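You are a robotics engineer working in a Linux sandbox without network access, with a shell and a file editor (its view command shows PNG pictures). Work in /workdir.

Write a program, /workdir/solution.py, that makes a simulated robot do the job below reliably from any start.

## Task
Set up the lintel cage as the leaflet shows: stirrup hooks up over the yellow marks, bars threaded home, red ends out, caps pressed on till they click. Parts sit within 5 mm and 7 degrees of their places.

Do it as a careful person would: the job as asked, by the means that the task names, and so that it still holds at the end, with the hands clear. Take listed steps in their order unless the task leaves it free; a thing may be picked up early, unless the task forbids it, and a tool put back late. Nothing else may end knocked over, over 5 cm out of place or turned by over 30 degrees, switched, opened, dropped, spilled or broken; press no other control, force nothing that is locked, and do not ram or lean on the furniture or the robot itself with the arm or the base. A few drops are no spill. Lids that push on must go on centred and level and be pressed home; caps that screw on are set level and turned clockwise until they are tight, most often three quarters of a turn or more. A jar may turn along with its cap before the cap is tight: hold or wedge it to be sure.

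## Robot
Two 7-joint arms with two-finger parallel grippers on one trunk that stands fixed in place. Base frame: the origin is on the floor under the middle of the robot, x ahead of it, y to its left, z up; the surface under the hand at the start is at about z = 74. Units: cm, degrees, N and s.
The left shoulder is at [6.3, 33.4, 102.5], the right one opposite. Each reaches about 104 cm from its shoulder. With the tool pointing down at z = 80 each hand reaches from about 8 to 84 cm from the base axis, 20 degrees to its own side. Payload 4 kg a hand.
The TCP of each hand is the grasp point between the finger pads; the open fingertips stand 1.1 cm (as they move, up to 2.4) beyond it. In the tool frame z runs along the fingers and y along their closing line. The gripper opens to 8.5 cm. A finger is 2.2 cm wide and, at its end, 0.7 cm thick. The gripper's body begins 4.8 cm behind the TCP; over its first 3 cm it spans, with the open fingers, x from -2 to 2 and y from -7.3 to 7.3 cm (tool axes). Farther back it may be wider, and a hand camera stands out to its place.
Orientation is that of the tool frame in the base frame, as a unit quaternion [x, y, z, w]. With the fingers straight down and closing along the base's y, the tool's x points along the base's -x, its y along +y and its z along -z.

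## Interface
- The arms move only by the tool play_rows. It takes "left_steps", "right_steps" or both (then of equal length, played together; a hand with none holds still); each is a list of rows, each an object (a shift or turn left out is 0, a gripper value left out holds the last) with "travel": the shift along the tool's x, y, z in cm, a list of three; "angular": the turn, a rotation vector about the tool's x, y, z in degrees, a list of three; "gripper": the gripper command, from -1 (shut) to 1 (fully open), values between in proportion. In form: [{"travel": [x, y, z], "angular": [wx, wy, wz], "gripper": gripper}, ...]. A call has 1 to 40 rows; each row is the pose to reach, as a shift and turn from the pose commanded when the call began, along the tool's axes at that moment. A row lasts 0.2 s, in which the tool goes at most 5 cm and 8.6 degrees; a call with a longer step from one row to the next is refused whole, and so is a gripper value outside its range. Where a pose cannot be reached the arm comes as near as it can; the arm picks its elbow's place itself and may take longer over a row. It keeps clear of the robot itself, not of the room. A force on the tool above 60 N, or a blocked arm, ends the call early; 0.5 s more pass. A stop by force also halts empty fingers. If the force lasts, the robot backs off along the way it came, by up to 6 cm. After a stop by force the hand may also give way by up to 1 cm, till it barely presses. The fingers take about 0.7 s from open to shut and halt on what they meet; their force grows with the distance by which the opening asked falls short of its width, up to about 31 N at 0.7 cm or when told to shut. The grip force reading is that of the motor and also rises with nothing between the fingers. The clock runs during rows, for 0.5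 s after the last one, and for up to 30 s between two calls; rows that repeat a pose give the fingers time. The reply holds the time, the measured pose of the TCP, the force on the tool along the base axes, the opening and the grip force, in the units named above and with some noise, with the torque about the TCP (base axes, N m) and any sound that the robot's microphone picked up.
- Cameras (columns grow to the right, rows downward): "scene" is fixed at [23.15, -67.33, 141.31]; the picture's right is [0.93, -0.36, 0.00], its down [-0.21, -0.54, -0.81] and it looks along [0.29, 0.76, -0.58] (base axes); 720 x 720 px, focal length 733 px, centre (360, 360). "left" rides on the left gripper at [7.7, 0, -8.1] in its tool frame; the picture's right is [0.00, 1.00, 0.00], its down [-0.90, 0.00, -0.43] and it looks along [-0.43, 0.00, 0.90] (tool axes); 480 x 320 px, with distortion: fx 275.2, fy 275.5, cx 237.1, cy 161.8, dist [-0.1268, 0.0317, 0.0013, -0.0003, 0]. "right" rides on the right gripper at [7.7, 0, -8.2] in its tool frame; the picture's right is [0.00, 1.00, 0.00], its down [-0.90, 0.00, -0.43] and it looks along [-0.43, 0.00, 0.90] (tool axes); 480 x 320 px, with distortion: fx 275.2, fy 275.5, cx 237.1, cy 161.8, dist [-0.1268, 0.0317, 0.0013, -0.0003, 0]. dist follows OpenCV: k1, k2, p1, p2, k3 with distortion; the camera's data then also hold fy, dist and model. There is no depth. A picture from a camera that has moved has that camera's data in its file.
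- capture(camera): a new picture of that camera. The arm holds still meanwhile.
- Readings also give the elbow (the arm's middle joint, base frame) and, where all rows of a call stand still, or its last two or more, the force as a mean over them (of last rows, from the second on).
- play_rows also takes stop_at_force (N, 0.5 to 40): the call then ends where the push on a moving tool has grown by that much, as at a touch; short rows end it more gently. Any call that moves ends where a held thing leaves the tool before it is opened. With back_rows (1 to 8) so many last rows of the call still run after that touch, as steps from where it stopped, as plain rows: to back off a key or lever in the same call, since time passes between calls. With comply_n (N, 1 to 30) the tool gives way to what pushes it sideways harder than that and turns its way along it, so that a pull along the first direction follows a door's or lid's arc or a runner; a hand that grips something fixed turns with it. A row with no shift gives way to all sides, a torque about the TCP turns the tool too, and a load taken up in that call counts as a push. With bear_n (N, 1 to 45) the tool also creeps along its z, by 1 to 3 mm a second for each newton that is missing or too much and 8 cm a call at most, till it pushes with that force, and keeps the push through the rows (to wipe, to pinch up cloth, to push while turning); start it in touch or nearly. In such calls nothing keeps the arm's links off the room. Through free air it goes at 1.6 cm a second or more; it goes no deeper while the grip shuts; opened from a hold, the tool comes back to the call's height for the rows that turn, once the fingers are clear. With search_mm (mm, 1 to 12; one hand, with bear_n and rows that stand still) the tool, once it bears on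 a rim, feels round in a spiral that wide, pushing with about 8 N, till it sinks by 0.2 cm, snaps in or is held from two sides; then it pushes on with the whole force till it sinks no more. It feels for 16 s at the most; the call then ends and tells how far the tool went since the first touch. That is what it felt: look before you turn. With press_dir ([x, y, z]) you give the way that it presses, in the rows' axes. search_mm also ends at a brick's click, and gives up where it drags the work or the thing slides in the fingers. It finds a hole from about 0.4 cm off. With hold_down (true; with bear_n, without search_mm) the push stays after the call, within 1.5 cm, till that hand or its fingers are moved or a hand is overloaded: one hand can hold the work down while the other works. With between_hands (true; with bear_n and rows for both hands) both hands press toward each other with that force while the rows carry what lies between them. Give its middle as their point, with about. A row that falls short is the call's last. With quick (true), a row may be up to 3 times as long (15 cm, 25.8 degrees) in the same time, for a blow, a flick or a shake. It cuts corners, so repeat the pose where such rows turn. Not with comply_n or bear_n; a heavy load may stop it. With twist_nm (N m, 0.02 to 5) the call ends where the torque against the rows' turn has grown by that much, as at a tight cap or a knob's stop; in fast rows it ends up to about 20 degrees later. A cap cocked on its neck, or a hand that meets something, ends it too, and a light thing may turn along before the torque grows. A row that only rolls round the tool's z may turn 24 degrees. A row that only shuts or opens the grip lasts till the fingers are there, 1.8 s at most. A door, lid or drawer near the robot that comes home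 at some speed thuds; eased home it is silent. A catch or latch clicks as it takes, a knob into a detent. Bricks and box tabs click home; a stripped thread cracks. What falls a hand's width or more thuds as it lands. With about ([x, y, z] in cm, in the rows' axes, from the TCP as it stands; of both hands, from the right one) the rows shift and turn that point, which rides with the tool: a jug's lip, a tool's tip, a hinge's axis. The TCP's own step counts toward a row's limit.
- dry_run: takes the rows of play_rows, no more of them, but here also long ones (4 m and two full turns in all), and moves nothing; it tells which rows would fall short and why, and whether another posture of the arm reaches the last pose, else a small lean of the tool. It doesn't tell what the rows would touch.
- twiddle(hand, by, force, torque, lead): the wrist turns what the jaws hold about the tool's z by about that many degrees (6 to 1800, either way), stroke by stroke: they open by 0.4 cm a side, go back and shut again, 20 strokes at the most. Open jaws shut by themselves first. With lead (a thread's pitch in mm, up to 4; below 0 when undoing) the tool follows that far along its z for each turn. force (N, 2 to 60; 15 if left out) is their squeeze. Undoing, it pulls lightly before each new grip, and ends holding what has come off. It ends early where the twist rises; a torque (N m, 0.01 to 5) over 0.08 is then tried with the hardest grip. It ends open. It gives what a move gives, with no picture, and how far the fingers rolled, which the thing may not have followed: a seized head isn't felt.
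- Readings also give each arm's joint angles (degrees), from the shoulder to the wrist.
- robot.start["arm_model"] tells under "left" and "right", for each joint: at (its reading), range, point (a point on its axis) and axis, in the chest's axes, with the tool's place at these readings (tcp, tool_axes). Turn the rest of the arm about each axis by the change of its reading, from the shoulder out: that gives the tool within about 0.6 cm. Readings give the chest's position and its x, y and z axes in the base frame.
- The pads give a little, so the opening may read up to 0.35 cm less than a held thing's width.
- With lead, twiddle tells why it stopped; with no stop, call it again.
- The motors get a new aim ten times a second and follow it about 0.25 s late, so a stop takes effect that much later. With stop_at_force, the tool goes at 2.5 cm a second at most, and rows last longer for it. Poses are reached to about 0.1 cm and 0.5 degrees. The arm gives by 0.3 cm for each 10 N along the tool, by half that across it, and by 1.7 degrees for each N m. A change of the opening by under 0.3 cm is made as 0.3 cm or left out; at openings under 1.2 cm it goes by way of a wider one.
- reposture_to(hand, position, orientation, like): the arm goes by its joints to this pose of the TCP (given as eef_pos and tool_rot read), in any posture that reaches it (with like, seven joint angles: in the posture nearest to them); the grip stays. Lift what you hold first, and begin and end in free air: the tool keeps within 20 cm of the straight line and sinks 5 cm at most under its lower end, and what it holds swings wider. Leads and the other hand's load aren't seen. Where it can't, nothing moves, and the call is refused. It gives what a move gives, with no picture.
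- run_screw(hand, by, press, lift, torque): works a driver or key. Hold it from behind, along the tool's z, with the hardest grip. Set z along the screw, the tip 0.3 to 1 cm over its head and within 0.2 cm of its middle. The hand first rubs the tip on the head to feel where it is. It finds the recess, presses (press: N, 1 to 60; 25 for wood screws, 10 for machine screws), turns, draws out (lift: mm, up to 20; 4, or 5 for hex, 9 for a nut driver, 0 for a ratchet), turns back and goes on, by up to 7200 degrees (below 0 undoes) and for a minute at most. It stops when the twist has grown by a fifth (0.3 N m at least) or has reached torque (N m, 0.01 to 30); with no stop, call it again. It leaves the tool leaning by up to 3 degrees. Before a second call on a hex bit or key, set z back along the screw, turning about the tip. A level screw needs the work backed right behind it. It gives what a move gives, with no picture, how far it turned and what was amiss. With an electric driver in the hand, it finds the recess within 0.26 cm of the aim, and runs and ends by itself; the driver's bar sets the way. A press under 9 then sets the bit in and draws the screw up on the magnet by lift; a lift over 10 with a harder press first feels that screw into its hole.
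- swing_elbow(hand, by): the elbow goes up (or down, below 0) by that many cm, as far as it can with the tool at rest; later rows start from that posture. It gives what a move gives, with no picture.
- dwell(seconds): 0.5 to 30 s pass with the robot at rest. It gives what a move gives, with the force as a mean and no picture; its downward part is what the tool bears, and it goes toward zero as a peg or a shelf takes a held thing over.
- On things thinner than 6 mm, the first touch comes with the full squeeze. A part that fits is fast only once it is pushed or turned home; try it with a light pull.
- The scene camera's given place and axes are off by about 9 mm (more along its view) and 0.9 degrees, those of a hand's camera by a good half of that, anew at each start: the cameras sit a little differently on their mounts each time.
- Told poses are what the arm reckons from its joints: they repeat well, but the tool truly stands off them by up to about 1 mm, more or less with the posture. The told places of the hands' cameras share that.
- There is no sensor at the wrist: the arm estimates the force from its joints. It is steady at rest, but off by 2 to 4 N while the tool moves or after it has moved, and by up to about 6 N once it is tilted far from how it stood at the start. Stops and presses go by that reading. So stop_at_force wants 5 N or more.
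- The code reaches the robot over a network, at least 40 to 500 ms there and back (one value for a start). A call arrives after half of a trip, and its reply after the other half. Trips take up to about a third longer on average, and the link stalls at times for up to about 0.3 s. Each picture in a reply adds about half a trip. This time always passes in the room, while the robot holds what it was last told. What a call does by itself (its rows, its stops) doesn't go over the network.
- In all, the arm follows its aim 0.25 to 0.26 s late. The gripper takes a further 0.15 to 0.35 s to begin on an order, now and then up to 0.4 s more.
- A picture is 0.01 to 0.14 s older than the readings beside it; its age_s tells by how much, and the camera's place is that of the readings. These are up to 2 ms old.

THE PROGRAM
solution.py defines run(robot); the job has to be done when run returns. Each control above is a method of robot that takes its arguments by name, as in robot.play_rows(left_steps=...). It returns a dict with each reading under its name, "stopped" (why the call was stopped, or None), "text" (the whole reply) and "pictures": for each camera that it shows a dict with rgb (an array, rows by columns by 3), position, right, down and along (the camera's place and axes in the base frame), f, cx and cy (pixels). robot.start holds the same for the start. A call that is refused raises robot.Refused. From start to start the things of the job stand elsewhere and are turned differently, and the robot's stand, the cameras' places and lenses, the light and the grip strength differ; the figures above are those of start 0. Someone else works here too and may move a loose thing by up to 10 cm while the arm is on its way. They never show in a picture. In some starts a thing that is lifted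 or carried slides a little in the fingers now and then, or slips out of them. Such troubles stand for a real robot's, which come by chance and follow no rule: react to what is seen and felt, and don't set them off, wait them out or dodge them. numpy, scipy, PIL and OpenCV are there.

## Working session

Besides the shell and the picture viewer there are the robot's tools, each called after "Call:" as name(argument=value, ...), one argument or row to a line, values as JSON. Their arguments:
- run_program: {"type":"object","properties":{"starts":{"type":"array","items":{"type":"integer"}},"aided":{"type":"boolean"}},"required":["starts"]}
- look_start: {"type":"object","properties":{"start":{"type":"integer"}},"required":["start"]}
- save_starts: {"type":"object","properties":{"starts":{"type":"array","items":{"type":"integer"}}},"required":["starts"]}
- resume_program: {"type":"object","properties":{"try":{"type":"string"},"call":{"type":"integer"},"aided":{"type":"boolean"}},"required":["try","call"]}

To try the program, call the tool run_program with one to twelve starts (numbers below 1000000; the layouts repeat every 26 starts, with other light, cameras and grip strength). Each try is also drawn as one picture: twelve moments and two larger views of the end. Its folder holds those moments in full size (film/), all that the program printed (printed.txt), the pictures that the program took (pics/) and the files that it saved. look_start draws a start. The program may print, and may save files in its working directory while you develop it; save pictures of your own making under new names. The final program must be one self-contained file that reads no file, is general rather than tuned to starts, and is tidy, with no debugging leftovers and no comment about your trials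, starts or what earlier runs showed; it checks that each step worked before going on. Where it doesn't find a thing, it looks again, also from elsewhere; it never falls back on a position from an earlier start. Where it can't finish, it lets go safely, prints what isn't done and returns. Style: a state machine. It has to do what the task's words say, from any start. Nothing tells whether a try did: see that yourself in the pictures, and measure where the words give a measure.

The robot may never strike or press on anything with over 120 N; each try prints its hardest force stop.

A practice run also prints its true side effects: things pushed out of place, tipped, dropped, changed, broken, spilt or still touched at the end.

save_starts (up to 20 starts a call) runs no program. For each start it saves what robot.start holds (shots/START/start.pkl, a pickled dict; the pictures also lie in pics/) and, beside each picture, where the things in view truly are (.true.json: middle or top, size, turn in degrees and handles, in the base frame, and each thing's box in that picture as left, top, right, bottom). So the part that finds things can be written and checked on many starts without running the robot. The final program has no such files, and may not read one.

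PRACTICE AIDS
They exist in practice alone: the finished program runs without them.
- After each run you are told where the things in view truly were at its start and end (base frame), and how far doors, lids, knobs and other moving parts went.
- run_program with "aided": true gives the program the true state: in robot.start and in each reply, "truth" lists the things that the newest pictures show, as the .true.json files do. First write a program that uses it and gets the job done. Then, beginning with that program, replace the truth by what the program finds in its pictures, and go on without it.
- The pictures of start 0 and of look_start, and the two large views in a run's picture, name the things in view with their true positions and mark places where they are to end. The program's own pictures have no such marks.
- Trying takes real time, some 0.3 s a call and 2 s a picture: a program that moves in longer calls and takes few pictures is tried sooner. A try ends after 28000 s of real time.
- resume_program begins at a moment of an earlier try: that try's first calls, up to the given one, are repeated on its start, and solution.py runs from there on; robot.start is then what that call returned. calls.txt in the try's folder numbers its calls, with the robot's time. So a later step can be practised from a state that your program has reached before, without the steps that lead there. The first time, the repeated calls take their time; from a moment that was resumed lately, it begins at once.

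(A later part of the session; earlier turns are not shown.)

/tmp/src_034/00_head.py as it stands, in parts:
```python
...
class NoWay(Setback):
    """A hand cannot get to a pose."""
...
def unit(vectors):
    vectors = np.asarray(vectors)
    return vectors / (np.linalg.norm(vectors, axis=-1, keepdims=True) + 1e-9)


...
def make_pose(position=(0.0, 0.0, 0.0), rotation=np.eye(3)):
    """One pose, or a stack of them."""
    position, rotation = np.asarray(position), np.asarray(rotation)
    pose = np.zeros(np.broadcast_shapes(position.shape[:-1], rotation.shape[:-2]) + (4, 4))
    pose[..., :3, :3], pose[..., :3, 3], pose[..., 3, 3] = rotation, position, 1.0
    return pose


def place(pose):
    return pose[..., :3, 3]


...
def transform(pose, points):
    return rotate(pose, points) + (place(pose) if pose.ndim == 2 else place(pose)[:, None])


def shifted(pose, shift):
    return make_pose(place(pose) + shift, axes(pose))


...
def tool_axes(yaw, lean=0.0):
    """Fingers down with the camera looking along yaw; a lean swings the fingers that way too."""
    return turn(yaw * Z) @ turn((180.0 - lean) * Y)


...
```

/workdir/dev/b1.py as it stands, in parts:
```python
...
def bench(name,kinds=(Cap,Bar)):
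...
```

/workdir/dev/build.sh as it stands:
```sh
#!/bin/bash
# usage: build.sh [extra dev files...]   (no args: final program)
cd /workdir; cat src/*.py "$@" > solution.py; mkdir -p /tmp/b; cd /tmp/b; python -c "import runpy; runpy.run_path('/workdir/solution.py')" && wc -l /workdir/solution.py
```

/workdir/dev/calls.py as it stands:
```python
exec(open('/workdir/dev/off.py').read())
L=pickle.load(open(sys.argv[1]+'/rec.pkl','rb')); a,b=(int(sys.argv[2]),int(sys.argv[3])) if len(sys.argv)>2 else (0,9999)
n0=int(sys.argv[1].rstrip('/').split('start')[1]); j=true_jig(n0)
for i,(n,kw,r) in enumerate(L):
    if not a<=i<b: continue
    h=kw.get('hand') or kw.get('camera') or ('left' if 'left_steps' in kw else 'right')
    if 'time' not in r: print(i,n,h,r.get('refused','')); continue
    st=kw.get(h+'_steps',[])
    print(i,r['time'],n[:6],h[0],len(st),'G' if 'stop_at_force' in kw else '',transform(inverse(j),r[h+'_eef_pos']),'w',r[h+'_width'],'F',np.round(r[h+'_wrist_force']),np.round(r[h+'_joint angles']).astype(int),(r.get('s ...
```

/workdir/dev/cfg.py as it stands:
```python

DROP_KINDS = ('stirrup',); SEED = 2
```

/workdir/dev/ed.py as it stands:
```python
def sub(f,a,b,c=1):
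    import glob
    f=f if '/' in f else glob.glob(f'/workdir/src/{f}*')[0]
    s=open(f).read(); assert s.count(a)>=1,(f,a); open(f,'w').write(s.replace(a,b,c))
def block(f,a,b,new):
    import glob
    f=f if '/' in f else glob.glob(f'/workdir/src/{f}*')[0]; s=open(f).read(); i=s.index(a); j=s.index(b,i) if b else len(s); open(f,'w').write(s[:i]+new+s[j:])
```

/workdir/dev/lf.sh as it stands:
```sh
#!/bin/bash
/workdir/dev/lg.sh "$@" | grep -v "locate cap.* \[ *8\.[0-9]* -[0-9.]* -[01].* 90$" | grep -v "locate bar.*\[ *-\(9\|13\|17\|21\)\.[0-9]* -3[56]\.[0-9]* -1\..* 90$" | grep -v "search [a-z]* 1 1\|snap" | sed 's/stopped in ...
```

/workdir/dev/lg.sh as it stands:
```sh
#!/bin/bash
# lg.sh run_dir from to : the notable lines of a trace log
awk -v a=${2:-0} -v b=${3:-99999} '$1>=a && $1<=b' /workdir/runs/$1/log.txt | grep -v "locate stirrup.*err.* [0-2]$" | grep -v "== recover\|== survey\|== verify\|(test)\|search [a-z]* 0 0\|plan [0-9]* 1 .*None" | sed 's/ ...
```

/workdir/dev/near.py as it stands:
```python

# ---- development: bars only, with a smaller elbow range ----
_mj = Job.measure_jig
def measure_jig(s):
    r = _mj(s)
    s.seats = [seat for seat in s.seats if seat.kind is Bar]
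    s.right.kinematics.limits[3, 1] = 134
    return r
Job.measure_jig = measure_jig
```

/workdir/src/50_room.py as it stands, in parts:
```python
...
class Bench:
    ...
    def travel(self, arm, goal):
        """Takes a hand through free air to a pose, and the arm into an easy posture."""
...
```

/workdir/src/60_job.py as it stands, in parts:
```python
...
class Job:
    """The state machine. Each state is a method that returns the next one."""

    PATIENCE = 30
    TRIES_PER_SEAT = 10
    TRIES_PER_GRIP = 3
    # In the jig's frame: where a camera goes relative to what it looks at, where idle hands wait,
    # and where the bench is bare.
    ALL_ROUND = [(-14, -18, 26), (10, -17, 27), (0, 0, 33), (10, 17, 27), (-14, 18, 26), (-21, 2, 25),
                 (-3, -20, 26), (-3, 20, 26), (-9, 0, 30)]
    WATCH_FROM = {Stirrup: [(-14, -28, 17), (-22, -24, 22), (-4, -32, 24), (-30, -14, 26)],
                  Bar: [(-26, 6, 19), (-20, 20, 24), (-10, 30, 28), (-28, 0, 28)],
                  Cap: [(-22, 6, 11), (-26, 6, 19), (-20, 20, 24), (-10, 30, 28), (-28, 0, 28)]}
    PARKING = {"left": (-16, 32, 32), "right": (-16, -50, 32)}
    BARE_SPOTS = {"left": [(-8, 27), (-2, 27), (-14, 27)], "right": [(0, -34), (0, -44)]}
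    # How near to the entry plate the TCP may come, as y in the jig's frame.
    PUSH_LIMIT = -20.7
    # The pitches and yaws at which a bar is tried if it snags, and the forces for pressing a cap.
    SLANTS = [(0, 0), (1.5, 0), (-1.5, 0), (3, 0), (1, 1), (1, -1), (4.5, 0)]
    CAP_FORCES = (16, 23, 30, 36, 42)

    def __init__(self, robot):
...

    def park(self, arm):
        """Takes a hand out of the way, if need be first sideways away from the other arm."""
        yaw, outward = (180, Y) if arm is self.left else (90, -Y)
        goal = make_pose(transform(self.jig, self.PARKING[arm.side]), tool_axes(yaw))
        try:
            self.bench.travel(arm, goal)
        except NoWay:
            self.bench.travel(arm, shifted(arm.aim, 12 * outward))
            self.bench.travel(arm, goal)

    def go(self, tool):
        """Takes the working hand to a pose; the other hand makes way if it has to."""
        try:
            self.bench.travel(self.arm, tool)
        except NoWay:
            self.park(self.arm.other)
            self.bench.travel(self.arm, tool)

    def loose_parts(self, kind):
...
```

```bash
cd /workdir && python dev/calls.py runs/036_start129 188 218 | cut -c1-170; dev/lf.sh 036_start129 185 212 | head -12; python dev/q11.py 036
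```

```text
188 capture right 
189 capture left 
190 395.0 play_r l 2  [-14.1  -20.12  28.47] w 8.53 F [0. 4. 1.] [ 46  12 -21 110  54  69 147]  
191 401.0 repost l 0  [-15.94  32.07  32.01] w 8.53 F [ 1.  4. -0.] [-41  16   2  79  -1  85  43]  
192 403.7 play_r r 10  [-21.54 -33.54   4.69] w 3.21 F [-0.  0.  0.] [  70   42   25   98   -3   58 -134]  
193 capture right 
194 404.7 play_r r 1  [-21.5  -33.46   4.76] w 3.21 F [-0. -1.  1.] [  70   42   25   97   -3   58 -134]  
195 407.5 play_r r 11 G [-21.51 -35.23  -0.03] w 3.21 F [2. 0. 1.] [  68   46   24  101   -4   50 -133]  
196 408.9 play_r r 1  [-21.51 -35.23  -0.02] w 0.97 F [ 2. -0.  1.] [  68   46   24  101   -4   50 -133]  
197 416.3 play_r r 18 G [-21.45 -35.17   9.11] w 0.97 F [-2.  0. -1.] [  70   37   27   98   -2   62 -132]  
198 422.1 play_r l 23  [-25.7  -13.31  29.83] w 8.53 F [-1.  0.  1.] [  -8    1   -2  115  -38   82 -145]  
199 capture left 
200 capture right 
201 423.4 play_r r 1  [-21.54 -35.17  10.53] w 0.97 F [-0. -2. -1.] [  71   36   27   97   -1   64 -133]  
202 425.2 play_r r 5  [ -9.49 -34.93  10.47] w 0.97 F [ 0. -1. -1.] [  58   45   27   78   -2   72 -123]  
203 426.4 play_r r 2  [ -9.47 -34.86   4.46] w 0.97 F [ 0. -0. -1.] [  58   50   26   80   -4   65 -124]  
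204 443.1 repost l 0  [-25.03 -24.37  28.51] w 8.53 F [-1.  1.  2.] [ 40  -2 -37 121  48  55 168]  
205 444.5 play_r l 4  [-25.04 -24.42  19.54] w 8.53 F [-0.  2.  2.] [ 45  10 -38 132  67  52 139]  
206 capture left 
207 capture right 
208 445.7 play_r r 1  [ -9.5  -35.23   4.44] w 0.97 F [-1.  1. -1.] [  57   50   26   81   -4   64 -123]  
209 448.3 play_r r 10 G [ -9.52 -35.31  -0.01] w 0.97 F [-2.  0. -0.] [  57   54   25   82   -5   59 -123]  
210 449.5 play_r r 1  [ -9.5  -35.29  -0.07] w 3.21 F [-1.  0.  1.] [  57   54   25   83   -5   58 -123]  
211 450.7 play_r r 3  [ -9.5  -33.52   4.76] w 3.21 F [ 0. -1.  3.] [  58   50   26   79   -5   66 -124]  
212 454.4 play_r r 4  [ -9.52 -33.55  12.17] w 3.21 F [ 0. -1.  0.] [  59   45   27   75   -3   75 -123]  
213 456.6 play_r r 8  [-16.04 -49.94  32.08] w 3.21 F [-0. -1.  0.] [  46    9   31   89   -5   84 -104]  
214 458.1 play_r l 4  [-25.03 -24.39  28.5 ] w 8.53 F [-0.  3.  1.] [ 39  -2 -38 121  48  55 168]  
215 465.1 repost l 0  [-15.97  32.1   32.02] w 8.53 F [-1.  3. -1.] [-42  16   1  79   0  86  43]  
216 478.4 repost r 0  [-12.09 -40.14  29.89] w 3.21 F [-2. -3.  0.] [ 16  20 -21  78   7  83 143]  
217 488.7 repost l 0  [-4.14  7.01 29.11] w 8.53 F [0. 3. 0.] [  38   31   74   81  -29   89 -146]  
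185 let go [ 3.22 -2.28 9.67 0.36 -0.08 -0. ] F [-2.41 -6.29 0.9 ] err [0.01 0.49 0.26] 90
189 locate bar [0.67] [ 3.06 -2.55 9.62 0.26 0.01 -0.06] err [-0.05 0.21 0.21] 90
189 plan 326 2 cpu 0.2 [2.69 0.09 3.2 ] [0. 0.52 1.43] [ 0.02 -0.34 -0.94]
189 == pick upper near bar
196 == lift upper near bar
200 load [0.73] 1 change [ 0.04 -0.28 0.01 0.21 -0.26 -0.02] err [-0.02 -0.07 0.01] 90
200 == lay_down upper near bar
207 load [0.78] 1 change [ 0. 0.36 0.05 -0.55 0.07 -0.07] err [0.05 0.31 0.03] 90
209 let go [ -9.5 -35.82 -1.49 -0.27 0.22 -0.12] F [-1.47 0.57 -0.3 ] err [0.01 0.26 0.02] 90
211 PRINT survey: out of the left arm's reach
211 PRINT survey: out of the left arm's reach
211 PRINT survey: out of the left arm's reach
036_start124 17 (13.9, 14.6, 218, 'l', '') (16.5, 20.1, 132, 'l', '') (16.6, 20.3, 212, 'l', '') | (10.7, 10.7, 152, 'l', '')
036_start129 11 (13.7, 14.3, 204, 'l', '') (24.1, 24.5, 191, 'l', '') (26.8, 26.8, 4, 'l', '') | (16.0, 17.6, 127, 'r', '')
```

View /workdir/runs/036_start129/film.png

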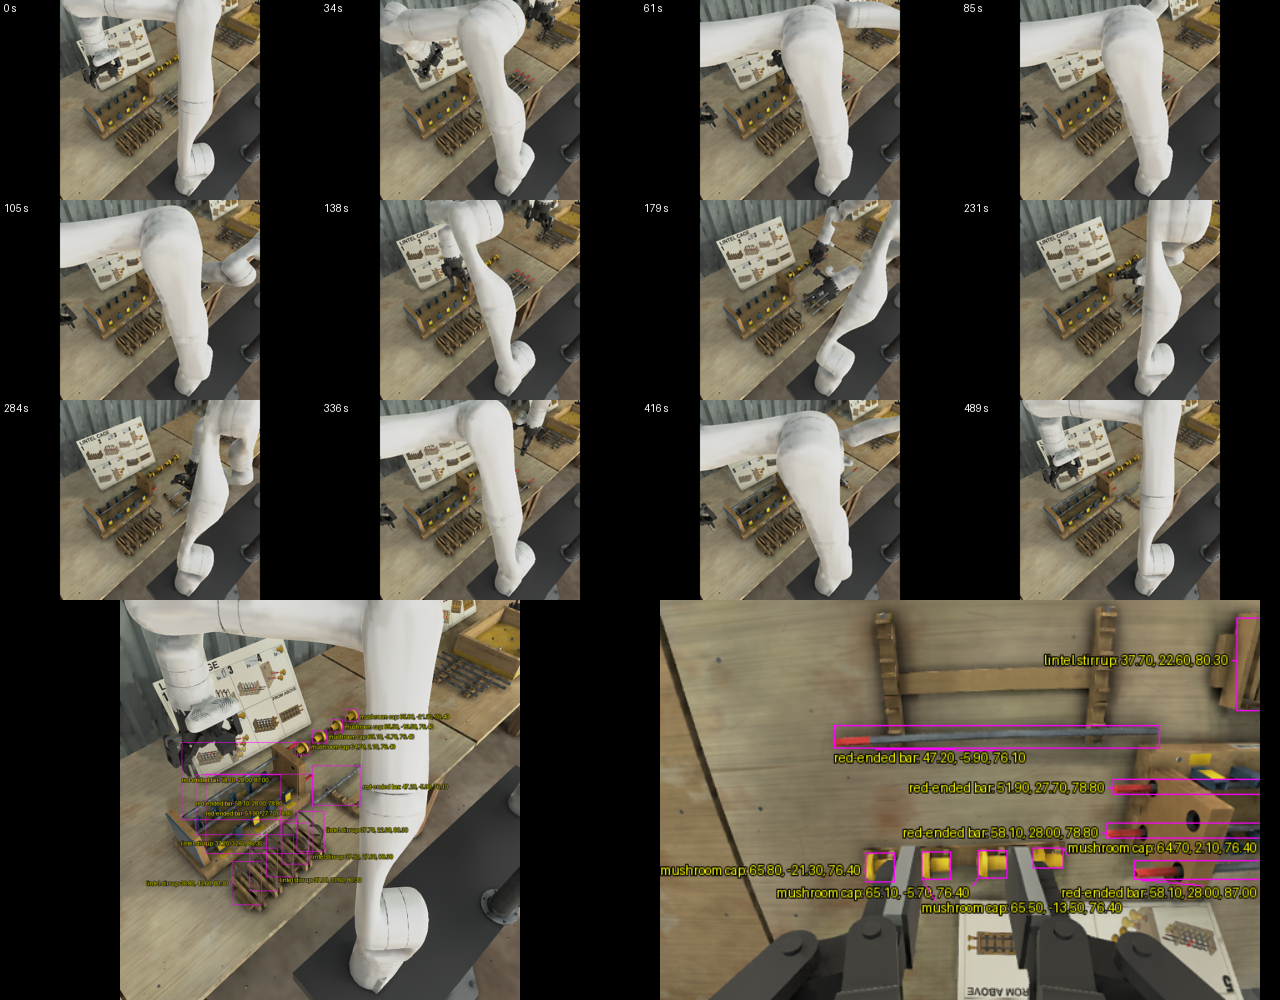

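```bash
cd /workdir && cat > /tmp/e.py <<'EOF'
exec(open('/workdir/dev/ed.py').read())
block('60','    def park(self, arm):','    def go(self, tool):','''    def park(self, arm):
        """Takes a hand out of the way. If it is hemmed in, the hands first draw apart."""
        def parked(hand):
            *position, yaw = self.PARKING[hand.side]
            return make_pose(transform(self.jig, position), tool_axes(yaw))

        def aside(hand):
            return shifted(hand.aim, 12 * unit(place(parked(hand)) - place(hand.aim)))

        with suppress(NoWay):
            return self.bench.travel(arm, parked(arm))
        for hand, goal in ((arm, aside), (arm.other, aside), (arm.other, parked), (arm, aside)):
            with suppress(NoWay):
                self.bench.travel(hand, goal(hand))
                return self.bench.travel(arm, parked(arm))
        raise NoWay(f"the {arm.side} hand is hemmed in")

''')
sub('60','''PARKING = {"left": (-16, 32, 32), "right": (-16, -50, 32)}''','''PARKING = {"left": (-16, 32, 32, 180), "right": (-16, -50, 32, 90)}''')
sub('60','''where idle hands wait,
    # and where the bench is bare.''','''where idle hands wait
    # and at what yaw, and where the bench is bare.''')
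EOF
cat dev/ed.py; python /tmp/e.py && sed -n 44,58p src/60_job.py && sed -n 92,122p src/60_job.py && dev/build.sh dev/trace.py dev/near.py dev/rec.py; python dev/calls.py runs/036_start124 146 156 | cut -c1-150
```

```text
def sub(f,a,b,c=1):
    import glob
    f=f if '/' in f else glob.glob(f'/workdir/src/{f}*')[0]
    s=open(f).read(); assert s.count(a)>=1,(f,a); open(f,'w').write(s.replace(a,b,c))
def block(f,a,b,new):
    import glob
    f=f if '/' in f else glob.glob(f'/workdir/src/{f}*')[0]; s=open(f).read(); i=s.index(a); j=s.index(b,i) if b else len(s); open(f,'w').write(s[:i]+new+s[j:])
    """The state machine. Each state is a method that returns the next one."""

    PATIENCE = 30
    TRIES_PER_SEAT = 10
    TRIES_PER_GRIP = 3
    # In the jig's frame: where a camera goes relative to what it looks at, where idle hands wait
    # and at what yaw, and where the bench is bare.
    ALL_ROUND = [(-14, -18, 26), (10, -17, 27), (0, 0, 33), (10, 17, 27), (-14, 18, 26), (-21, 2, 25),
                 (-3, -20, 26), (-3, 20, 26), (-9, 0, 30)]
    WATCH_FROM = {Stirrup: [(-14, -28, 17), (-22, -24, 22), (-4, -32, 24), (-30, -14, 26)],
                  Bar: [(-26, 6, 19), (-20, 20, 24), (-10, 30, 28), (-28, 0, 28)],
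                  Cap: [(-22, 6, 11), (-26, 6, 19), (-20, 20, 24), (-10, 30, 28), (-28, 0, 28)]}
    PARKING = {"left": (-16, 32, 32, 180), "right": (-16, -50, 32, 90)}
    BARE_SPOTS = {"left": [(-8, 27), (-2, 27), (-14, 27)], "right": [(0, -34), (0, -44)]}
    # How near to the entry plate the TCP may come, as y in the jig's frame.
        self.bench.add_fixture(boxes_at(jig, JIG_BOXES))
        self.bench.add_fixture(boxes_at(under_jig, [((-16.8, -47, 0), (-14.2, -25, 0.4))]))
        self.bench.add_fixture(boxes_at(nudged(under_jig, (13, 0, 0, 0, 35, 0)), [((0, -46, 0), (0.5, 18, 33))]), 1.5)

    def look(self, arm, target, offsets, most=None):
        return self.bench.look(arm, target, rotate(self.jig, offsets), most)

    def park(self, arm):
        """Takes a hand out of the way. If it is hemmed in, the hands first draw apart."""
        def parked(hand):
            *position, yaw = self.PARKING[hand.side]
            return make_pose(transform(self.jig, position), tool_axes(yaw))

        def aside(hand):
            return shifted(hand.aim, 12 * unit(place(parked(hand)) - place(hand.aim)))

        with suppress(NoWay):
            return self.bench.travel(arm, parked(arm))
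        for hand, goal in ((arm, aside), (arm.other, aside), (arm.other, parked), (arm, aside)):
            with suppress(NoWay):
                self.bench.travel(hand, goal(hand))
                return self.bench.travel(arm, parked(arm))
        raise NoWay(f"the {arm.side} hand is hemmed in")

    def go(self, tool):
        """Takes the working hand to a pose; the other hand makes way if it has to."""
        try:
            self.bench.travel(self.arm, tool)
        except NoWay:
            self.park(self.arm.other)
            self.bench.travel(self.arm, tool)
2060 /workdir/solution.py
146 capture left 
147 capture right 
148 329.7 play_r r 1  [ -9.7  -35.23   5.09] w 0.95 F [-0.  0. -4.] [36 40  4 98 20 54 45]  
149 332.1 play_r r 9 G [ -9.62 -35.28   0.65] w 0.95 F [ 2.  1. -0.] [36 45  5 99 20 48 43]  
150 333.3 play_r r 1  [ -9.71 -35.24   0.63] w 3.2 F [1. 2. 1.] [36 45  5 99 20 48 43]  
151 334.5 play_r r 3  [ -9.86 -33.53   5.35] w 3.2 F [-0.  0.  1.] [37 40  4 96 19 55 44]  
152 336.5 play_r l 6  [-28.61 -23.95  27.3 ] w 8.51 F [ 1. -1.  2.] [ 36  21 -37  85  16  74  94]  
153 337.9 play_r l 4  [-28.48 -11.88  27.31] w 8.51 F [ 1. -2.  1.] [ 18   5 -37 102   5  68 113]  
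154 343.3 play_r l 24  [-16.18  32.22  32.24] w 8.51 F [-0. -1.  1.] [-22   9   5  87   0  84  27]  
155 344.4 dwell r 0  [ -9.87 -33.53   5.29] w 3.2 F [2. 1. 0.] [37 40  4 96 19 55 44]  
```

Call:
run_program(
  starts=[129,125],
  aided=true,
)

```text
start 129: the program ran to its end; ended at 578 s after 263 calls; force stops 0; side effects: none; picture: runs/037_start129/film.png
truly, at the start (base frame, cm): lintel stirrup middle [36.8, 42.6, 80.3], turned -87.0 degrees; lintel stirrup middle [37.0, 37.6, 80.3], turned -87.0 degrees; lintel stirrup middle [37.2, 32.6, 80.3], turned -87.0 degrees; lintel stirrup middle [37.5, 27.6, 80.3], turned -87.0 degrees; lintel stirrup middle [37.7, 22.6, 80.3], turned -87.0 degrees; red-ended bar middle [35.2, -6.4, 76.1], turned -177.0 degrees; red-ended bar middle [39.0, -6.2, 76.1], turned 3.0 degrees; red-ended bar middle [43.0, -6.0, 76.1], turned 3.0 degrees; red-ended bar middle [47.2, -5.8, 76.1], turned -177.0 degrees; mushroom cap middle [64.7, 2.1, 76.4], turned 179.0 degrees; mushroom cap middle [65.1, -5.7, 76.4], turned 179.0 degrees; mushroom cap middle [65.5, -13.5, 76.4], turned 179.0 degrees; mushroom cap middle [65.8, -21.3, 76.4], turned 179.0 degrees
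truly, at the end (base frame, cm): lintel stirrup middle [36.8, 42.6, 80.3], turned -87.0 degrees; lintel stirrup middle [37.0, 37.6, 80.3], turned -87.0 degrees; lintel stirrup middle [37.2, 32.6, 80.3], turned -87.0 degrees; lintel stirrup middle [37.5, 27.6, 80.3], turned -87.0 degrees; lintel stirrup middle [37.7, 22.6, 80.3], turned -87.0 degrees; red-ended bar middle [51.9, 27.7, 87.0], turned -177.0 degrees; red-ended bar middle [58.1, 28.0, 87.0], turned 3.0 degrees; red-ended bar middle [51.9, 27.7, 78.8], turned 3.0 degrees; red-ended bar middle [58.1, 28.0, 78.8], turned -177.0 degrees; mushroom cap middle [64.7, 2.1, 76.4], turned 179.0 degrees; mushroom cap middle [65.1, -5.7, 76.4], turned 179.0 degrees; mushroom cap middle [65.5, -13.5, 76.4], turned 179.0 degrees; mushroom cap middle [65.8, -21.3, 76.4], turned 179.0 degrees
263 The cage is set up.

start 125: the program ran to its end; ended at 630 s after 260 calls; force stops 0; side effects: none; picture: runs/037_start125/film.png
truly, at the start (base frame, cm): lintel stirrup middle [40.4, 40.8, 80.3], turned -88.0 degrees; lintel stirrup middle [40.6, 35.8, 80.3], turned -88.0 degrees; lintel stirrup middle [40.8, 30.8, 80.3], turned -88.0 degrees; lintel stirrup middle [41.0, 25.8, 80.3], turned -88.0 degrees; lintel stirrup middle [41.2, 20.8, 80.3], turned -88.0 degrees; red-ended bar middle [38.6, -8.2, 76.1], turned -178.0 degrees; red-ended bar middle [42.4, -8.0, 76.1], turned 2.0 degrees; red-ended bar middle [46.4, -7.9, 76.1], turned 2.0 degrees; red-ended bar middle [50.6, -7.7, 76.1], turned -178.0 degrees; mushroom cap middle [68.2, 0.1, 76.4], turned 178.0 degrees; mushroom cap middle [68.5, -7.7, 76.4], turned 178.0 degrees; mushroom cap middle [68.8, -15.4, 76.4], turned 178.0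 degrees; mushroom cap middle [69.2, -23.2, 76.4], turned 178.0 degrees
truly, at the end (base frame, cm): lintel stirrup middle [40.4, 40.8, 80.3], turned -88.0 degrees; lintel stirrup middle [40.6, 35.8, 80.3], turned -88.0 degrees; lintel stirrup middle [40.8, 30.8, 80.3], turned -88.0 degrees; lintel stirrup middle [41.0, 25.8, 80.3], turned -88.0 degrees; lintel stirrup middle [41.2, 20.8, 80.3], turned -88.0 degrees; red-ended bar middle [55.4, 25.9, 87.0], turned -178.0 degrees; red-ended bar middle [61.6, 26.1, 87.0], turned 2.0 degrees; red-ended bar middle [55.4, 25.9, 78.8], turned 2.0 degrees; red-ended bar middle [61.6, 26.1, 78.8], turned -178.0 degrees; mushroom cap middle [68.2, 0.1, 76.4], turned 178.0 degrees; mushroom cap middle [68.5, -7.7, 76.4], turned 178.0 degrees; mushroom cap middle [68.8, -15.4, 76.4], turned 178.0 degrees; mushroom cap middle [69.2, -23.2, 76.4], turned 178.0 degrees
126 thread_bar: stopped in row 6 (right hand): the held thing left the tool
234 thread_bar: the bar has run against something
260 The cage is set up.
```

```bash
cd /workdir && dev/lf.sh 037_start125 215 260; python dev/q11.py 037; echo "DROP_KINDS = ('stirrup',); SEED = 5" > dev/cfg.py; sed -i '1i\\' dev/cfg.py; dev/build.sh dev/trace.py dev/drop.py dev/cfg.py dev/rec.py
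```

```text
220 == pick upper near bar
225 == thread_bar upper near bar
231 load [0.84] 1 change [ 0.04 -0.23 -0.02 0.37 -0. -0.14] err [-0.02 -0.27 -0.1 ] 90
233 ! guard 8 F [ 1.9 -1.1 -1.1]
234 PRINT thread_bar: the bar has run against something
234 == thread_bar upper near bar
237 load [0.83] 1 change [ 0.01 -0.06 -0.09 -2.29 -0.01 0.08] err [-0.05 -0.27 -0.03] 88
241 let go [ -3.14 -15.84 9.55 0.02 0.06 0.07] F [ 3.68 -0.54 -1.4 ] err [-0.07 -0.32 -0.08] 90
243 == pick upper near bar
245 locate bar [0.9] [ -3.11 -15.67 9.56 -0.15 -0. -0.24] err [-0.05 -0.14 0.02] 90
248 == thread_bar upper near bar
249 ! guard 29 F [ 0.9 -2.4 4.9]
250 let go [-3.18 -2.74 9.64 0.28 0.12 0.06] F [ 0.22 -4.51 3.7 ] err [-0.02 -0.13 0.09] 90
254 locate bar [0.75] [-3.17 -2.67 9.72 0.44 0. 0.01] err [-0.01 -0.06 0.18] 90
254 == finish None
260 PRINT The cage is set up.
037_start125 11 (16.3, 18.0, 189, 'l', '') (19.5, 19.5, 176, 'l', '') (22.6, 22.6, 150, 'l', '') | (16.5, 20.3, 183, 'l', '')
037_start129 13 (13.9, 14.5, 205, 'l', '') (17.2, 17.2, 216, 'l', '') (24.5, 25.0, 192, 'l', '') | (15.7, 18.6, 128, 'l', '')
2077 /workdir/solution.py
```

Call:
run_program(
  starts=[130,131,132,133,134,135],
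  aided=true,
)

```text
start 130: the program ran to its end; ended at 648 s after 234 calls; force stops 0; side effects: lintel link2 on the floor; picture: runs/038_start130/film.png
truly, at the start (base frame, cm): lintel stirrup middle [49.1, 39.3, 80.3], turned -96.0 degrees; lintel stirrup middle [48.6, 34.4, 80.3], turned -96.0 degrees; lintel stirrup middle [48.0, 29.4, 80.3], turned -96.0 degrees; lintel stirrup middle [47.5, 24.4, 80.3], turned -96.0 degrees; lintel stirrup middle [46.9, 19.5, 80.3], turned -96.0 degrees; red-ended bar middle [39.8, -8.8, 76.1], turned 174.0 degrees; red-ended bar middle [43.6, -9.2, 76.1], turned -6.0 degrees; red-ended bar middle [47.5, -9.7, 76.1], turned -6.0 degrees; red-ended bar middle [51.7, -10.2, 76.1], turned 174.0 degrees; mushroom cap middle [70.3, -5.2, 76.4], turned 169.0 degrees; mushroom cap middle [69.4, -12.9, 76.4], turned 169.0 degrees; mushroom cap middle [68.5, -20.7, 76.4], turned 169.0 degrees; mushroom cap middle [67.7, -28.4, 76.4], turned 169.0 degrees
truly, at the end (base frame, cm): lintel stirrup middle [66.4, 35.6, 83.0], turned -96.0 degrees; lintel stirrup middle [54.6, 29.7, 76.9], turned 172.0 degrees; lintel stirrup middle [5.8, 25.0, 3.6], turned -105.0 degrees; lintel stirrup middle [47.3, 24.4, 80.3], turned -96.0 degrees; lintel stirrup middle [46.9, 19.5, 80.3], turned -96.0 degrees; red-ended bar middle [39.8, -8.8, 76.1], turned 174.0 degrees; red-ended bar middle [43.6, -9.2, 76.1], turned -6.0 degrees; red-ended bar middle [47.5, -9.7, 76.1], turned -6.0 degrees; red-ended bar middle [51.7, -10.2, 76.1], turned 174.0 degrees; mushroom cap middle [70.3, -5.2, 76.4], turned 169.0 degrees; mushroom cap middle [69.4, -12.9, 76.4], turned 169.0 degrees; mushroom cap middle [68.5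, -20.7, 76.4], turned 169.0 degrees; mushroom cap middle [67.7, -28.4, 76.4], turned 169.0 degrees
139 set_down: the left arm cannot change its posture
139 set_down: the left arm cannot change its posture
234 Not done: stirrup 4, stirrup 3, stirrup 2, stirrup 1, lower far bar, lower near bar, lower far cap, lower near cap, upper far bar, upper near bar, upper far cap, upper near cap

start 131: the program ran to its end; ended at 798 s after 258 calls; force stops 0; side effects: none; picture: runs/038_start131/film.png
truly, at the start (base frame, cm): lintel stirrup middle [44.6, 37.9, 80.3], turned -92.0 degrees; lintel stirrup middle [44.5, 32.9, 80.3], turned -92.0 degrees; lintel stirrup middle [44.3, 27.9, 80.3], turned -92.0 degrees; lintel stirrup middle [44.1, 22.9, 80.3], turned -92.0 degrees; lintel stirrup middle [43.9, 17.9, 80.3], turned -92.0 degrees; red-ended bar middle [39.0, -10.9, 76.1], turned 178.0 degrees; red-ended bar middle [42.8, -11.0, 76.1], turned -2.0 degrees; red-ended bar middle [46.8, -11.1, 76.1], turned -2.0 degrees; red-ended bar middle [51.0, -11.3, 76.1], turned 178.0 degrees; mushroom cap middle [69.1, -4.9, 76.4], turned 174.0 degrees; mushroom cap middle [68.9, -12.7, 76.4], turned 174.0 degrees; mushroom cap middle [68.6, -20.5, 76.4], turned 174.0 degrees; mushroom cap middle [68.3, -28.3, 76.4], turned 174.0 degrees
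truly, at the end (base frame, cm): lintel stirrup middle [56.1, 27.9, 77.9], turned 178.0 degrees; lintel stirrup middle [62.1, 35.4, 83.0], turned -91.0 degrees; lintel stirrup middle [44.3, 27.9, 80.3], turned -92.0 degrees; lintel stirrup middle [44.1, 22.9, 80.3], turned -92.0 degrees; lintel stirrup middle [43.9, 17.9, 80.3], turned -92.0 degrees; red-ended bar middle [39.0, -10.9, 76.1], turned 178.0 degrees; red-ended bar middle [42.8, -11.0, 76.1], turned -2.0 degrees; red-ended bar middle [46.8, -11.1, 76.1], turned -2.0 degrees; red-ended bar middle [51.0, -11.3, 76.1], turned 178.0 degrees; mushroom cap middle [69.1, -4.9, 76.4], turned 174.0 degrees; mushroom cap middle [68.9, -12.7, 76.4], turned 174.0 degrees; mushroom cap middle [68.6, -20.5, 76.4], turned 174.0 degrees; mushroom cap middle [68.3, -28.3, 76.4], turned 174.0 degrees
155 set_down: the left arm cannot change its posture
155 set_down: the left arm cannot change its posture
258 Not done: stirrup 4, stirrup 3, stirrup 2, stirrup 1, lower far bar, lower near bar, lower far cap, lower near cap, upper far bar, upper near bar, upper far cap, upper near cap

start 132: the program ran to its end; ended at 965 s after 394 calls; force stops 0; side effects: none; picture: runs/038_start132/film.png
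truly, at the start (base frame, cm): lintel stirrup middle [49.0, 38.8, 80.3], turned -89.0 degrees; lintel stirrup middle [49.1, 33.9, 80.3], turned -89.0 degrees; lintel stirrup middle [49.2, 28.9, 80.3], turned -89.0 degrees; lintel stirrup middle [49.3, 23.9, 80.3], turned -89.0 degrees; lintel stirrup middle [49.5, 18.9, 80.3], turned -89.0 degrees; red-ended bar middle [46.3, -10.1, 76.1], turned -179.0 degrees; red-ended bar middle [50.1, -10.0, 76.1], turned 1.0 degrees; red-ended bar middle [54.1, -9.9, 76.1], turned 1.0 degrees; red-ended bar middle [58.3, -9.8, 76.1], turned -179.0 degrees; mushroom cap middle [76.0, -2.3, 76.4], turned 177.0 degrees; mushroom cap middle [76.2, -10.1, 76.4], turned 177.0 degrees; mushroom cap middle [76.4, -17.9, 76.4], turned 177.0 degrees; mushroom cap middle [76.6, -25.7, 76.4], turned 177.0 degrees
truly, at the end (base frame, cm): lintel stirrup middle [66.7, 32.0, 83.0], turned 92.0 degrees; lintel stirrup middle [66.6, 37.5, 83.0], turned -89.0 degrees; lintel stirrup middle [66.9, 26.4, 83.0], turned -88.0 degrees; lintel stirrup middle [66.9, 20.8, 83.0], turned 91.0 degrees; lintel stirrup middle [67.2, 15.4, 83.0], turned -88.0 degrees; red-ended bar middle [46.3, -10.1, 76.1], turned -179.0 degrees; red-ended bar middle [50.1, -10.0, 76.1], turned 1.0 degrees; red-ended bar middle [54.1, -9.9, 76.1], turned 1.0 degrees; red-ended bar middle [58.3, -9.8, 76.1], turned -179.0 degrees; mushroom cap middle [76.0, -2.3, 76.4], turned 177.0 degrees; mushroom cap middle [76.2, -10.1, 76.4], turned 177.0 degrees; mushroom cap middle [76.4, -17.9, 76.4], turned 177.0 degrees; mushroom cap middle [76.6, -25.7, 76.4], turned 177.0 degrees
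105 pick: the stirrup is no longer where it was
394 Not done: lower far bar, lower near bar, lower far cap, lower near cap, upper far bar, upper near bar, upper far cap, upper near cap

start 133: the program ran to its end; ended at 3145 s after 1172 calls; force stops 0; side effects: lintel link4 on the floor; picture: runs/038_start133/film.png
truly, at the start (base frame, cm): lintel stirrup middle [40.0, 30.7, 80.3], turned -90.0 degrees; lintel stirrup middle [40.0, 25.7, 80.3], turned -90.0 degrees; lintel stirrup middle [40.0, 20.7, 80.3], turned -90.0 degrees; lintel stirrup middle [40.0, 15.7, 80.3], turned -90.0 degrees; lintel stirrup middle [39.9, 10.7, 80.3], turned -90.0 degrees; red-ended bar middle [35.9, -18.1, 76.1], turned 180.0 degrees; red-ended bar middle [39.8, -18.1, 76.1], turned 0.0 degrees; red-ended bar middle [43.8, -18.2, 76.1], turned 0.0 degrees; red-ended bar middle [47.9, -18.2, 76.1], turned 180.0 degrees; mushroom cap middle [65.9, -11.2, 76.4], turned 176.0 degrees; mushroom cap middle [65.9, -19.0, 76.4], turned 176.0 degrees; mushroom cap middle [65.8, -26.8, 76.4], turned 176.0 degrees; mushroom cap middle [65.8, -34.6, 76.4], turned 176.0 degrees
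truly, at the end (base frame, cm): lintel stirrup middle [57.6, 28.7, 83.0], turned -90.0 degrees; lintel stirrup middle [57.5, 23.2, 83.0], turned 90.0 degrees; lintel stirrup middle [57.5, 17.8, 83.0], turned -89.0 degrees; lintel stirrup middle [57.5, 12.2, 83.0], turned 90.0 degrees; lintel stirrup middle [18.8, -23.4, 0.5], turned 139.0 degrees; red-ended bar middle [35.9, -18.1, 76.1], turned 180.0 degrees; red-ended bar middle [39.8, -18.1, 76.1], turned 0.0 degrees; red-ended bar middle [43.8, -18.2, 76.1], turned 0.0 degrees; red-ended bar middle [47.9, -18.2, 76.1], turned 180.0 degrees; mushroom cap middle [65.9, -11.2, 76.4], turned 176.0 degrees; mushroom cap middle [65.9, -19.0, 76.4], turned 176.0 degrees; mushroom cap middle [65.8, -26.8, 76.4], turned 176.0 degrees; mushroom cap middle [65.8, -34.6, 76.4], turned 176.0 degrees
415 choose: no stirrup shows
505 choose: no stirrup shows
656 pick: the stirrup is no longer where it was
735 pick: the stirrup is no longer where it was
1172 Not done: stirrup 1, lower far bar, lower near bar, lower far cap, lower near cap, upper far bar, upper near bar, upper far cap, upper near cap

start 134: the program ran to its end; ended at 1448 s after 567 calls; force stops 0; side effects: none; picture: runs/038_start134/film.png
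truly, at the start (base frame, cm): lintel stirrup middle [41.9, 28.5, 80.3], turned -90.0 degrees; lintel stirrup middle [42.0, 23.5, 80.3], turned -90.0 degrees; lintel stirrup middle [42.0, 18.5, 80.3], turned -90.0 degrees; lintel stirrup middle [42.0, 13.5, 80.3], turned -90.0 degrees; lintel stirrup middle [42.0, 8.5, 80.3], turned -90.0 degrees; red-ended bar middle [38.2, -20.4, 76.1], turned -180.0 degrees; red-ended bar middle [42.0, -20.4, 76.1], turned 0.0 degrees; red-ended bar middle [46.0, -20.4, 76.1], turned 0.0 degrees; red-ended bar middle [50.2, -20.4, 76.1], turned -180.0 degrees; mushroom cap middle [68.1, -13.3, 76.4], turned 176.0 degrees; mushroom cap middle [68.1, -21.1, 76.4], turned 176.0 degrees; mushroom cap middle [68.2, -28.9, 76.4], turned 176.0 degrees; mushroom cap middle [68.2, -36.7, 76.4], turned 176.0 degrees
truly, at the end (base frame, cm): lintel stirrup middle [59.5, 26.8, 83.0], turned -90.0 degrees; lintel stirrup middle [59.5, 21.0, 83.0], turned 90.0 degrees; lintel stirrup middle [59.5, 15.8, 83.0], turned -90.0 degrees; lintel stirrup middle [59.4, 10.0, 83.0], turned 90.0 degrees; lintel stirrup middle [59.6, 4.7, 83.0], turned -89.0 degrees; red-ended bar middle [38.2, -20.4, 76.1], turned -180.0 degrees; red-ended bar middle [42.0, -20.4, 76.1], turned 0.0 degrees; red-ended bar middle [46.0, -20.4, 76.1], turned 0.0 degrees; red-ended bar middle [50.2, -20.4, 76.1], turned -180.0 degrees; mushroom cap middle [68.1, -13.3, 76.4], turned 176.0 degrees; mushroom cap middle [68.1, -21.1, 76.4], turned 176.0 degrees; mushroom cap middle [68.2, -28.9, 76.4], turned 176.0 degrees; mushroom cap middle [68.2, -36.7, 76.4], turned 176.0 degrees
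392 seat_stirrup: the stirrup does not show where the fingers should hold it
402 seat_stirrup: the stirrup does not show where the fingers should hold it
567 Not done: lower far bar, lower near bar, lower far cap, lower near cap, upper far bar, upper near bar, upper far cap, upper near cap

start 135: the program ran to its end; ended at 1055 s after 398 calls; force stops 0; side effects: none; picture: runs/038_start135/film.png
truly, at the start (base frame, cm): lintel stirrup middle [49.0, 33.2, 80.3], turned -94.0 degrees; lintel stirrup middle [48.6, 28.2, 80.3], turned -94.0 degrees; lintel stirrup middle [48.2, 23.2, 80.3], turned -94.0 degrees; lintel stirrup middle [47.9, 18.2, 80.3], turned -94.0 degrees; lintel stirrup middle [47.5, 13.2, 80.3], turned -94.0 degrees; red-ended bar middle [41.5, -15.3, 76.1], turned 176.0 degrees; red-ended bar middle [45.3, -15.6, 76.1], turned -4.0 degrees; red-ended bar middle [49.3, -15.9, 76.1], turned -4.0 degrees; red-ended bar middle [53.4, -16.2, 76.1], turned 176.0 degrees; mushroom cap middle [71.8, -10.5, 76.4], turned 172.0 degrees; mushroom cap middle [71.2, -18.3, 76.4], turned 172.0 degrees; mushroom cap middle [70.7, -26.0, 76.4], turned 172.0 degrees; mushroom cap middle [70.1, -33.8, 76.4], turned 172.0 degrees
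truly, at the end (base frame, cm): lintel stirrup middle [66.3, 29.9, 83.0], turned -94.0 degrees; lintel stirrup middle [65.8, 24.4, 83.0], turned 86.0 degrees; lintel stirrup middle [65.5, 18.9, 83.0], turned -94.0 degrees; lintel stirrup middle [56.6, 15.5, 78.0], turned -51.0 degrees; lintel stirrup middle [47.5, 13.2, 80.3], turned -94.0 degrees; red-ended bar middle [41.5, -15.3, 76.1], turned 176.0 degrees; red-ended bar middle [45.3, -15.6, 76.1], turned -4.0 degrees; red-ended bar middle [49.3, -15.9, 76.1], turned -4.0 degrees; red-ended bar middle [53.4, -16.2, 76.1], turned 176.0 degrees; mushroom cap middle [71.8, -10.5, 76.4], turned 172.0 degrees; mushroom cap middle [71.2, -18.3, 76.4], turned 172.0 degrees; mushroom cap middle [70.7, -26.0, 76.4], turned 172.0 degrees; mushroom cap middle [70.1, -33.8, 76.4], turned 172.0 degrees
273 set_down: the left arm cannot change its posture
273 set_down: the left arm cannot change its posture
321 pick: the left arm cannot change its posture
336 pick: the left arm cannot change its posture
363 set_down: the left arm cannot change its posture
363 set_down: the left arm cannot change its posture
398 Not done: stirrup 2, stirrup 1, lower far bar, lower near bar, lower far cap, lower near cap, upper far bar, upper near bar, upper far cap, upper near cap
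```

```bash
cd /workdir && dev/lf.sh 038_start130 100 234 | uniq | awk '!(/set_down/ && c++>3)' | head -40; python dev/calls.py runs/038_start130 126 142 | cut -c1-130; echo; dev/lf.sh 038_start131 130 157 | awk '!(/set_down/ && c++>3)'| head -20; python dev/calls.py runs/038_start131 143 158 | cut -c1-130
```

```text
106 == seat_stirrup stirrup 4
109 DROPPED stirrup [-14.04 6.29 11.75 1.4 0.16 -36.54]
128 locate stirrup [0.83] [-17.66 -2.16 2.73 3.61 0.22 -0.57] err [-0.02 0. -0.05] 3
128 locate stirrup [0.79] [-17.85 3.2 2.77 -2.47 -0.74 -0.3 ] err [-0.01 0.05 -0. ] 3
128 locate stirrup [0.69] [-10.67 3.14 0.25 87.92 37.09 -53.42] err [ 0.01 0.07 -0.03] 90
128 plan 7610 5 cpu 8.9 None
128 plan 7610 0 cpu 1.2 [3.5 0.34 2.8 ] [-5.23 0.6 -2.5 ] [ 0.05 -0. -1. ]
128 == pick stirrup 4
131 locate stirrup [0.78] [-10.66 2.99 0.27 88.31 36.11 -53.43] err [ 0.02 -0.07 -0.01] 90
134 == lift stirrup 4
138 load [0.61] 65 change [ 0.01 -0.08 -0.13 -0.03 0.29 -1.46] err [0.01 0.03 0.04] 90
138 == set_down stirrup 4
139 PRINT set_down: the left arm cannot change its posture
139 == set_down stirrup 4
139 PRINT set_down: the left arm cannot change its posture
140 ! stopped in row 25 (left hand): the force on the tool changed None F [ 1.1 1.3 -0.5]
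140 let go [-10.71 3.11 0.22 88.07 37.69 -54.29] F [ 0.95 1.42 -0.5 ] err [-0.13 0.03 -0.06] 90
156 locate stirrup [0.81] [-17.64 -2.14 2.77 3.27 -0.12 -0.43] err [-0.01 0.02 -0.01] 3
156 locate stirrup [0.77] [-17.92 3.24 2.77 -1.89 -0.03 -0.12] err [ 0.01 0.09 -0.01] 3
156 locate stirrup [0.66] [-10.69 3.15 0.23 87.6 36.13 -52.66] err [-0. 0.08 -0.05] 90
156 plan 7610 5 cpu 8.7 None
156 plan 7610 5 cpu 9.0 None
156 plan 7610 0 cpu 0.4 [3.5 0.07 2.8 ] [-5.23 0.6 -2.5 ] [ 0.06 -0.01 -1. ]
156 == pick stirrup 4
159 locate stirrup [0.8] [-10.69 3.02 0.33 88.08 35.49 -52.84] err [-0. -0.04 0.05] 90
162 == lift stirrup 4
166 load [0.58] 65 change [ 0.06 -0.14 -0.11 0.22 0.99 -1.55] err [-0.04 0.02 0.05] 90
168 ! stopped in row 25 (left hand): the force on the tool changed None F [-0.2 -0.9 0. ]
168 let go [-10.75 3.11 0.22 88.59 37.14 -53.35] F [-0.1 -0.92 -0. ] err [-0.07 0.05 -0.06] 90
186 locate stirrup [0.8] [-17.67 -2.18 2.76 2.93 -0.09 -0.52] err [-0.03 -0.02 -0.01] 3
186 locate stirrup [0.76] [-17.93 3.22 2.77 -1.96 -0.17 -0.37] err [ 0.02 -0.02 -0. ] 3
186 locate stirrup [0.61] [-10.71 3.13 0.24 87.61 36.09 -52.9 ] err [-0.03 0.07 -0.04] 90
186 plan 7610 5 cpu 8.4 None
186 plan 7610 5 cpu 8.2 None
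186 plan 7610 0 cpu 0.4 [3.5 0.05 2.8 ] [-5.23 0.6 -2.5 ] [ 0.06 -0.01 -1. ]
186 == pick stirrup 4
189 locate stirrup [0.73] [-10.66 2.97 0.29 88.41 35.81 -52.67] err [ 0.03 -0.09 0.01] 90
192 == lift stirrup 4
196 load [0.64] 65 change [ 0.11 -0.12 -0.18 -0.26 -0.56 -0.91] err [-0.01 -0.01 -0.15] 90
198 ! stopped in row 25 (left hand): the force on the tool changed None F [ 0.3 -0.4 -1.4]
126 capture left 
127 273.8 play_r l 14  [-27.27   9.49  18.04] w 8.53 F [ 0. -1. -1.] [   8   14   56  128  -51   65 -141]  
128 capture left 
129 304.2 play_r l 24  [-19.35   7.59  13.78] w 8.53 F [-0. -1. -1.] [  2  20  21 115 -33  47  -2]  
130 309.2 play_r l 21  [-12.63   5.96  10.14] w 8.53 F [ 1.  1. -2.] [ -3  31  -6  99   4  48 104]  
131 capture left 
132 311.2 play_r l 1  [-12.65   6.01  10.14] w 2.79 F [ 2.  1. -2.] [ -3  31  -6  99   4  48 104]  
133 314.2 play_r l 12 G [-12.42   5.91   5.07] w 2.79 F [1. 1. 0.] [ -3  36  -6 102   5  39 103]  
134 315.6 play_r l 1  [-12.44   5.91   5.11] w 0.57 F [1. 1. 1.] [ -3  36  -6 102   5  39 103]  
135 324.7 play_r l 18 G [-12.45   5.9   14.17] w 0.57 F [ 1. -0. -2.] [ -4  28  -8  96   4  53 104]  
136 327.3 play_r r 10  [-18.27 -16.07  23.95] w 8.53 F [-1. -0. -1.] [  39   21    6  101  -52   37 -144]  
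137 capture right 
138 capture left 
139 333.2 play_r r 10  [-16.1  -49.93  32.04] w 8.53 F [ 0. -1.  0.] [  25   10   13   86   -2   84 -102]  
140 344.6 play_r l 38 G [-12.49   5.91   5.04] w 0.57 F [ 1.  1. -0.] [ -3  36  -6 102   5  39 103] stopped in row 25 (left hand):
141 345.8 play_r l 1  [-12.44   5.87   5.06] w 2.6 F [ 1.  1. -1.] [ -3  36  -6 102   5  39 103]  

143 locate stirrup [0.72] [ -6.51 3.37 0.45 -38.3 102.97 -100.12] err [ 0.05 0.07 -0.02] 91
143 plan 7610 5 cpu 10.0 None
143 plan 7610 5 cpu 9.7 None
143 plan 7610 0 cpu 6.5 [4.75 0.56 2.8 ] [ 1.5 -2.09 -5.2 ] [ 0.02 0.04 -1. ]
143 == pick stirrup 4
147 locate stirrup [0.79] [ -6.5 3.34 0.49 -38.89 101.91 -99.99] err [0.06 0.04 0.02] 91
150 == lift stirrup 4
154 load [0.81] 12 change [ 0.07 2.22 -0.6 -27.54 0.34 -1.98] err [-0.02 -0. 0.07] 118
154 == set_down stirrup 4
155 PRINT set_down: the left arm cannot change its posture
155 == set_down stirrup 4
155 PRINT set_down: the left arm cannot change its posture
156 ! stopped in row 27 (left hand): the force on the tool changed None F [-0.8 0.6 0.9]
156 let go [ -6.9 3.83 -2.12 -51.59 127.47 -76.96] F [-0.82 0.57 0.9 ] err [-0.44 0.42 -2.7 ] 87
143 capture left 
144 388.9 play_r l 6  [-21.44   7.41  28.46] w 8.52 F [-1. -1. -2.] [  57   27  117  119  -54   93 -152]  
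145 404.1 repost l 0  [-11.27   5.93  28.53] w 8.52 F [0. 0. 1.] [  4  18   0  82   2  79 134]  
146 405.9 play_r l 6  [-11.23   5.98   7.56] w 8.52 F [1. 1. 1.] [  3  32  -2 104   4  44 131]  
147 capture left 
148 407.9 play_r l 1  [-11.25   5.98   7.59] w 2.83 F [0. 1. 1.] [  3  32  -2 104   4  44 131]  
149 410.8 play_r l 11 G [-11.2    6.08   2.57] w 2.83 F [ 0. -1.  1.] [  3  37  -2 106   5  36 130]  
150 412.2 play_r l 1  [-11.21   6.06   2.58] w 0.6 F [ 0. -2.  1.] [  3  37  -2 106   5  36 130]  
151 421.8 play_r l 18 G [-11.15   6.07  11.58] w 0.6 F [-0. -0. -2.] [  2  28  -2 101   3  50 132]  
152 425.6 play_r r 12  [-15.42 -14.72  24.46] w 8.52 F [ 2. -3.  1.] [  45   19    6  100  -29   30 -138]  
153 capture right 
154 capture left 
155 431.0 play_r r 12  [-16.   -49.82  32.  ] w 8.52 F [-0. -1.  0.] [ 24  10  15  86  -3  84 -99]  
156 441.8 play_r l 32 G [-11.17   6.11   2.18] w 0.6 F [-1.  1.  1.] [  2  37  -2 106   5  35 130] stopped in row 27 (left hand): 
157 443.2 play_r l 1  [-11.05   6.01   2.12] w 2.59 F [ 2. -2. -2.] [  2  37  -2 106   5  35 130]  
```

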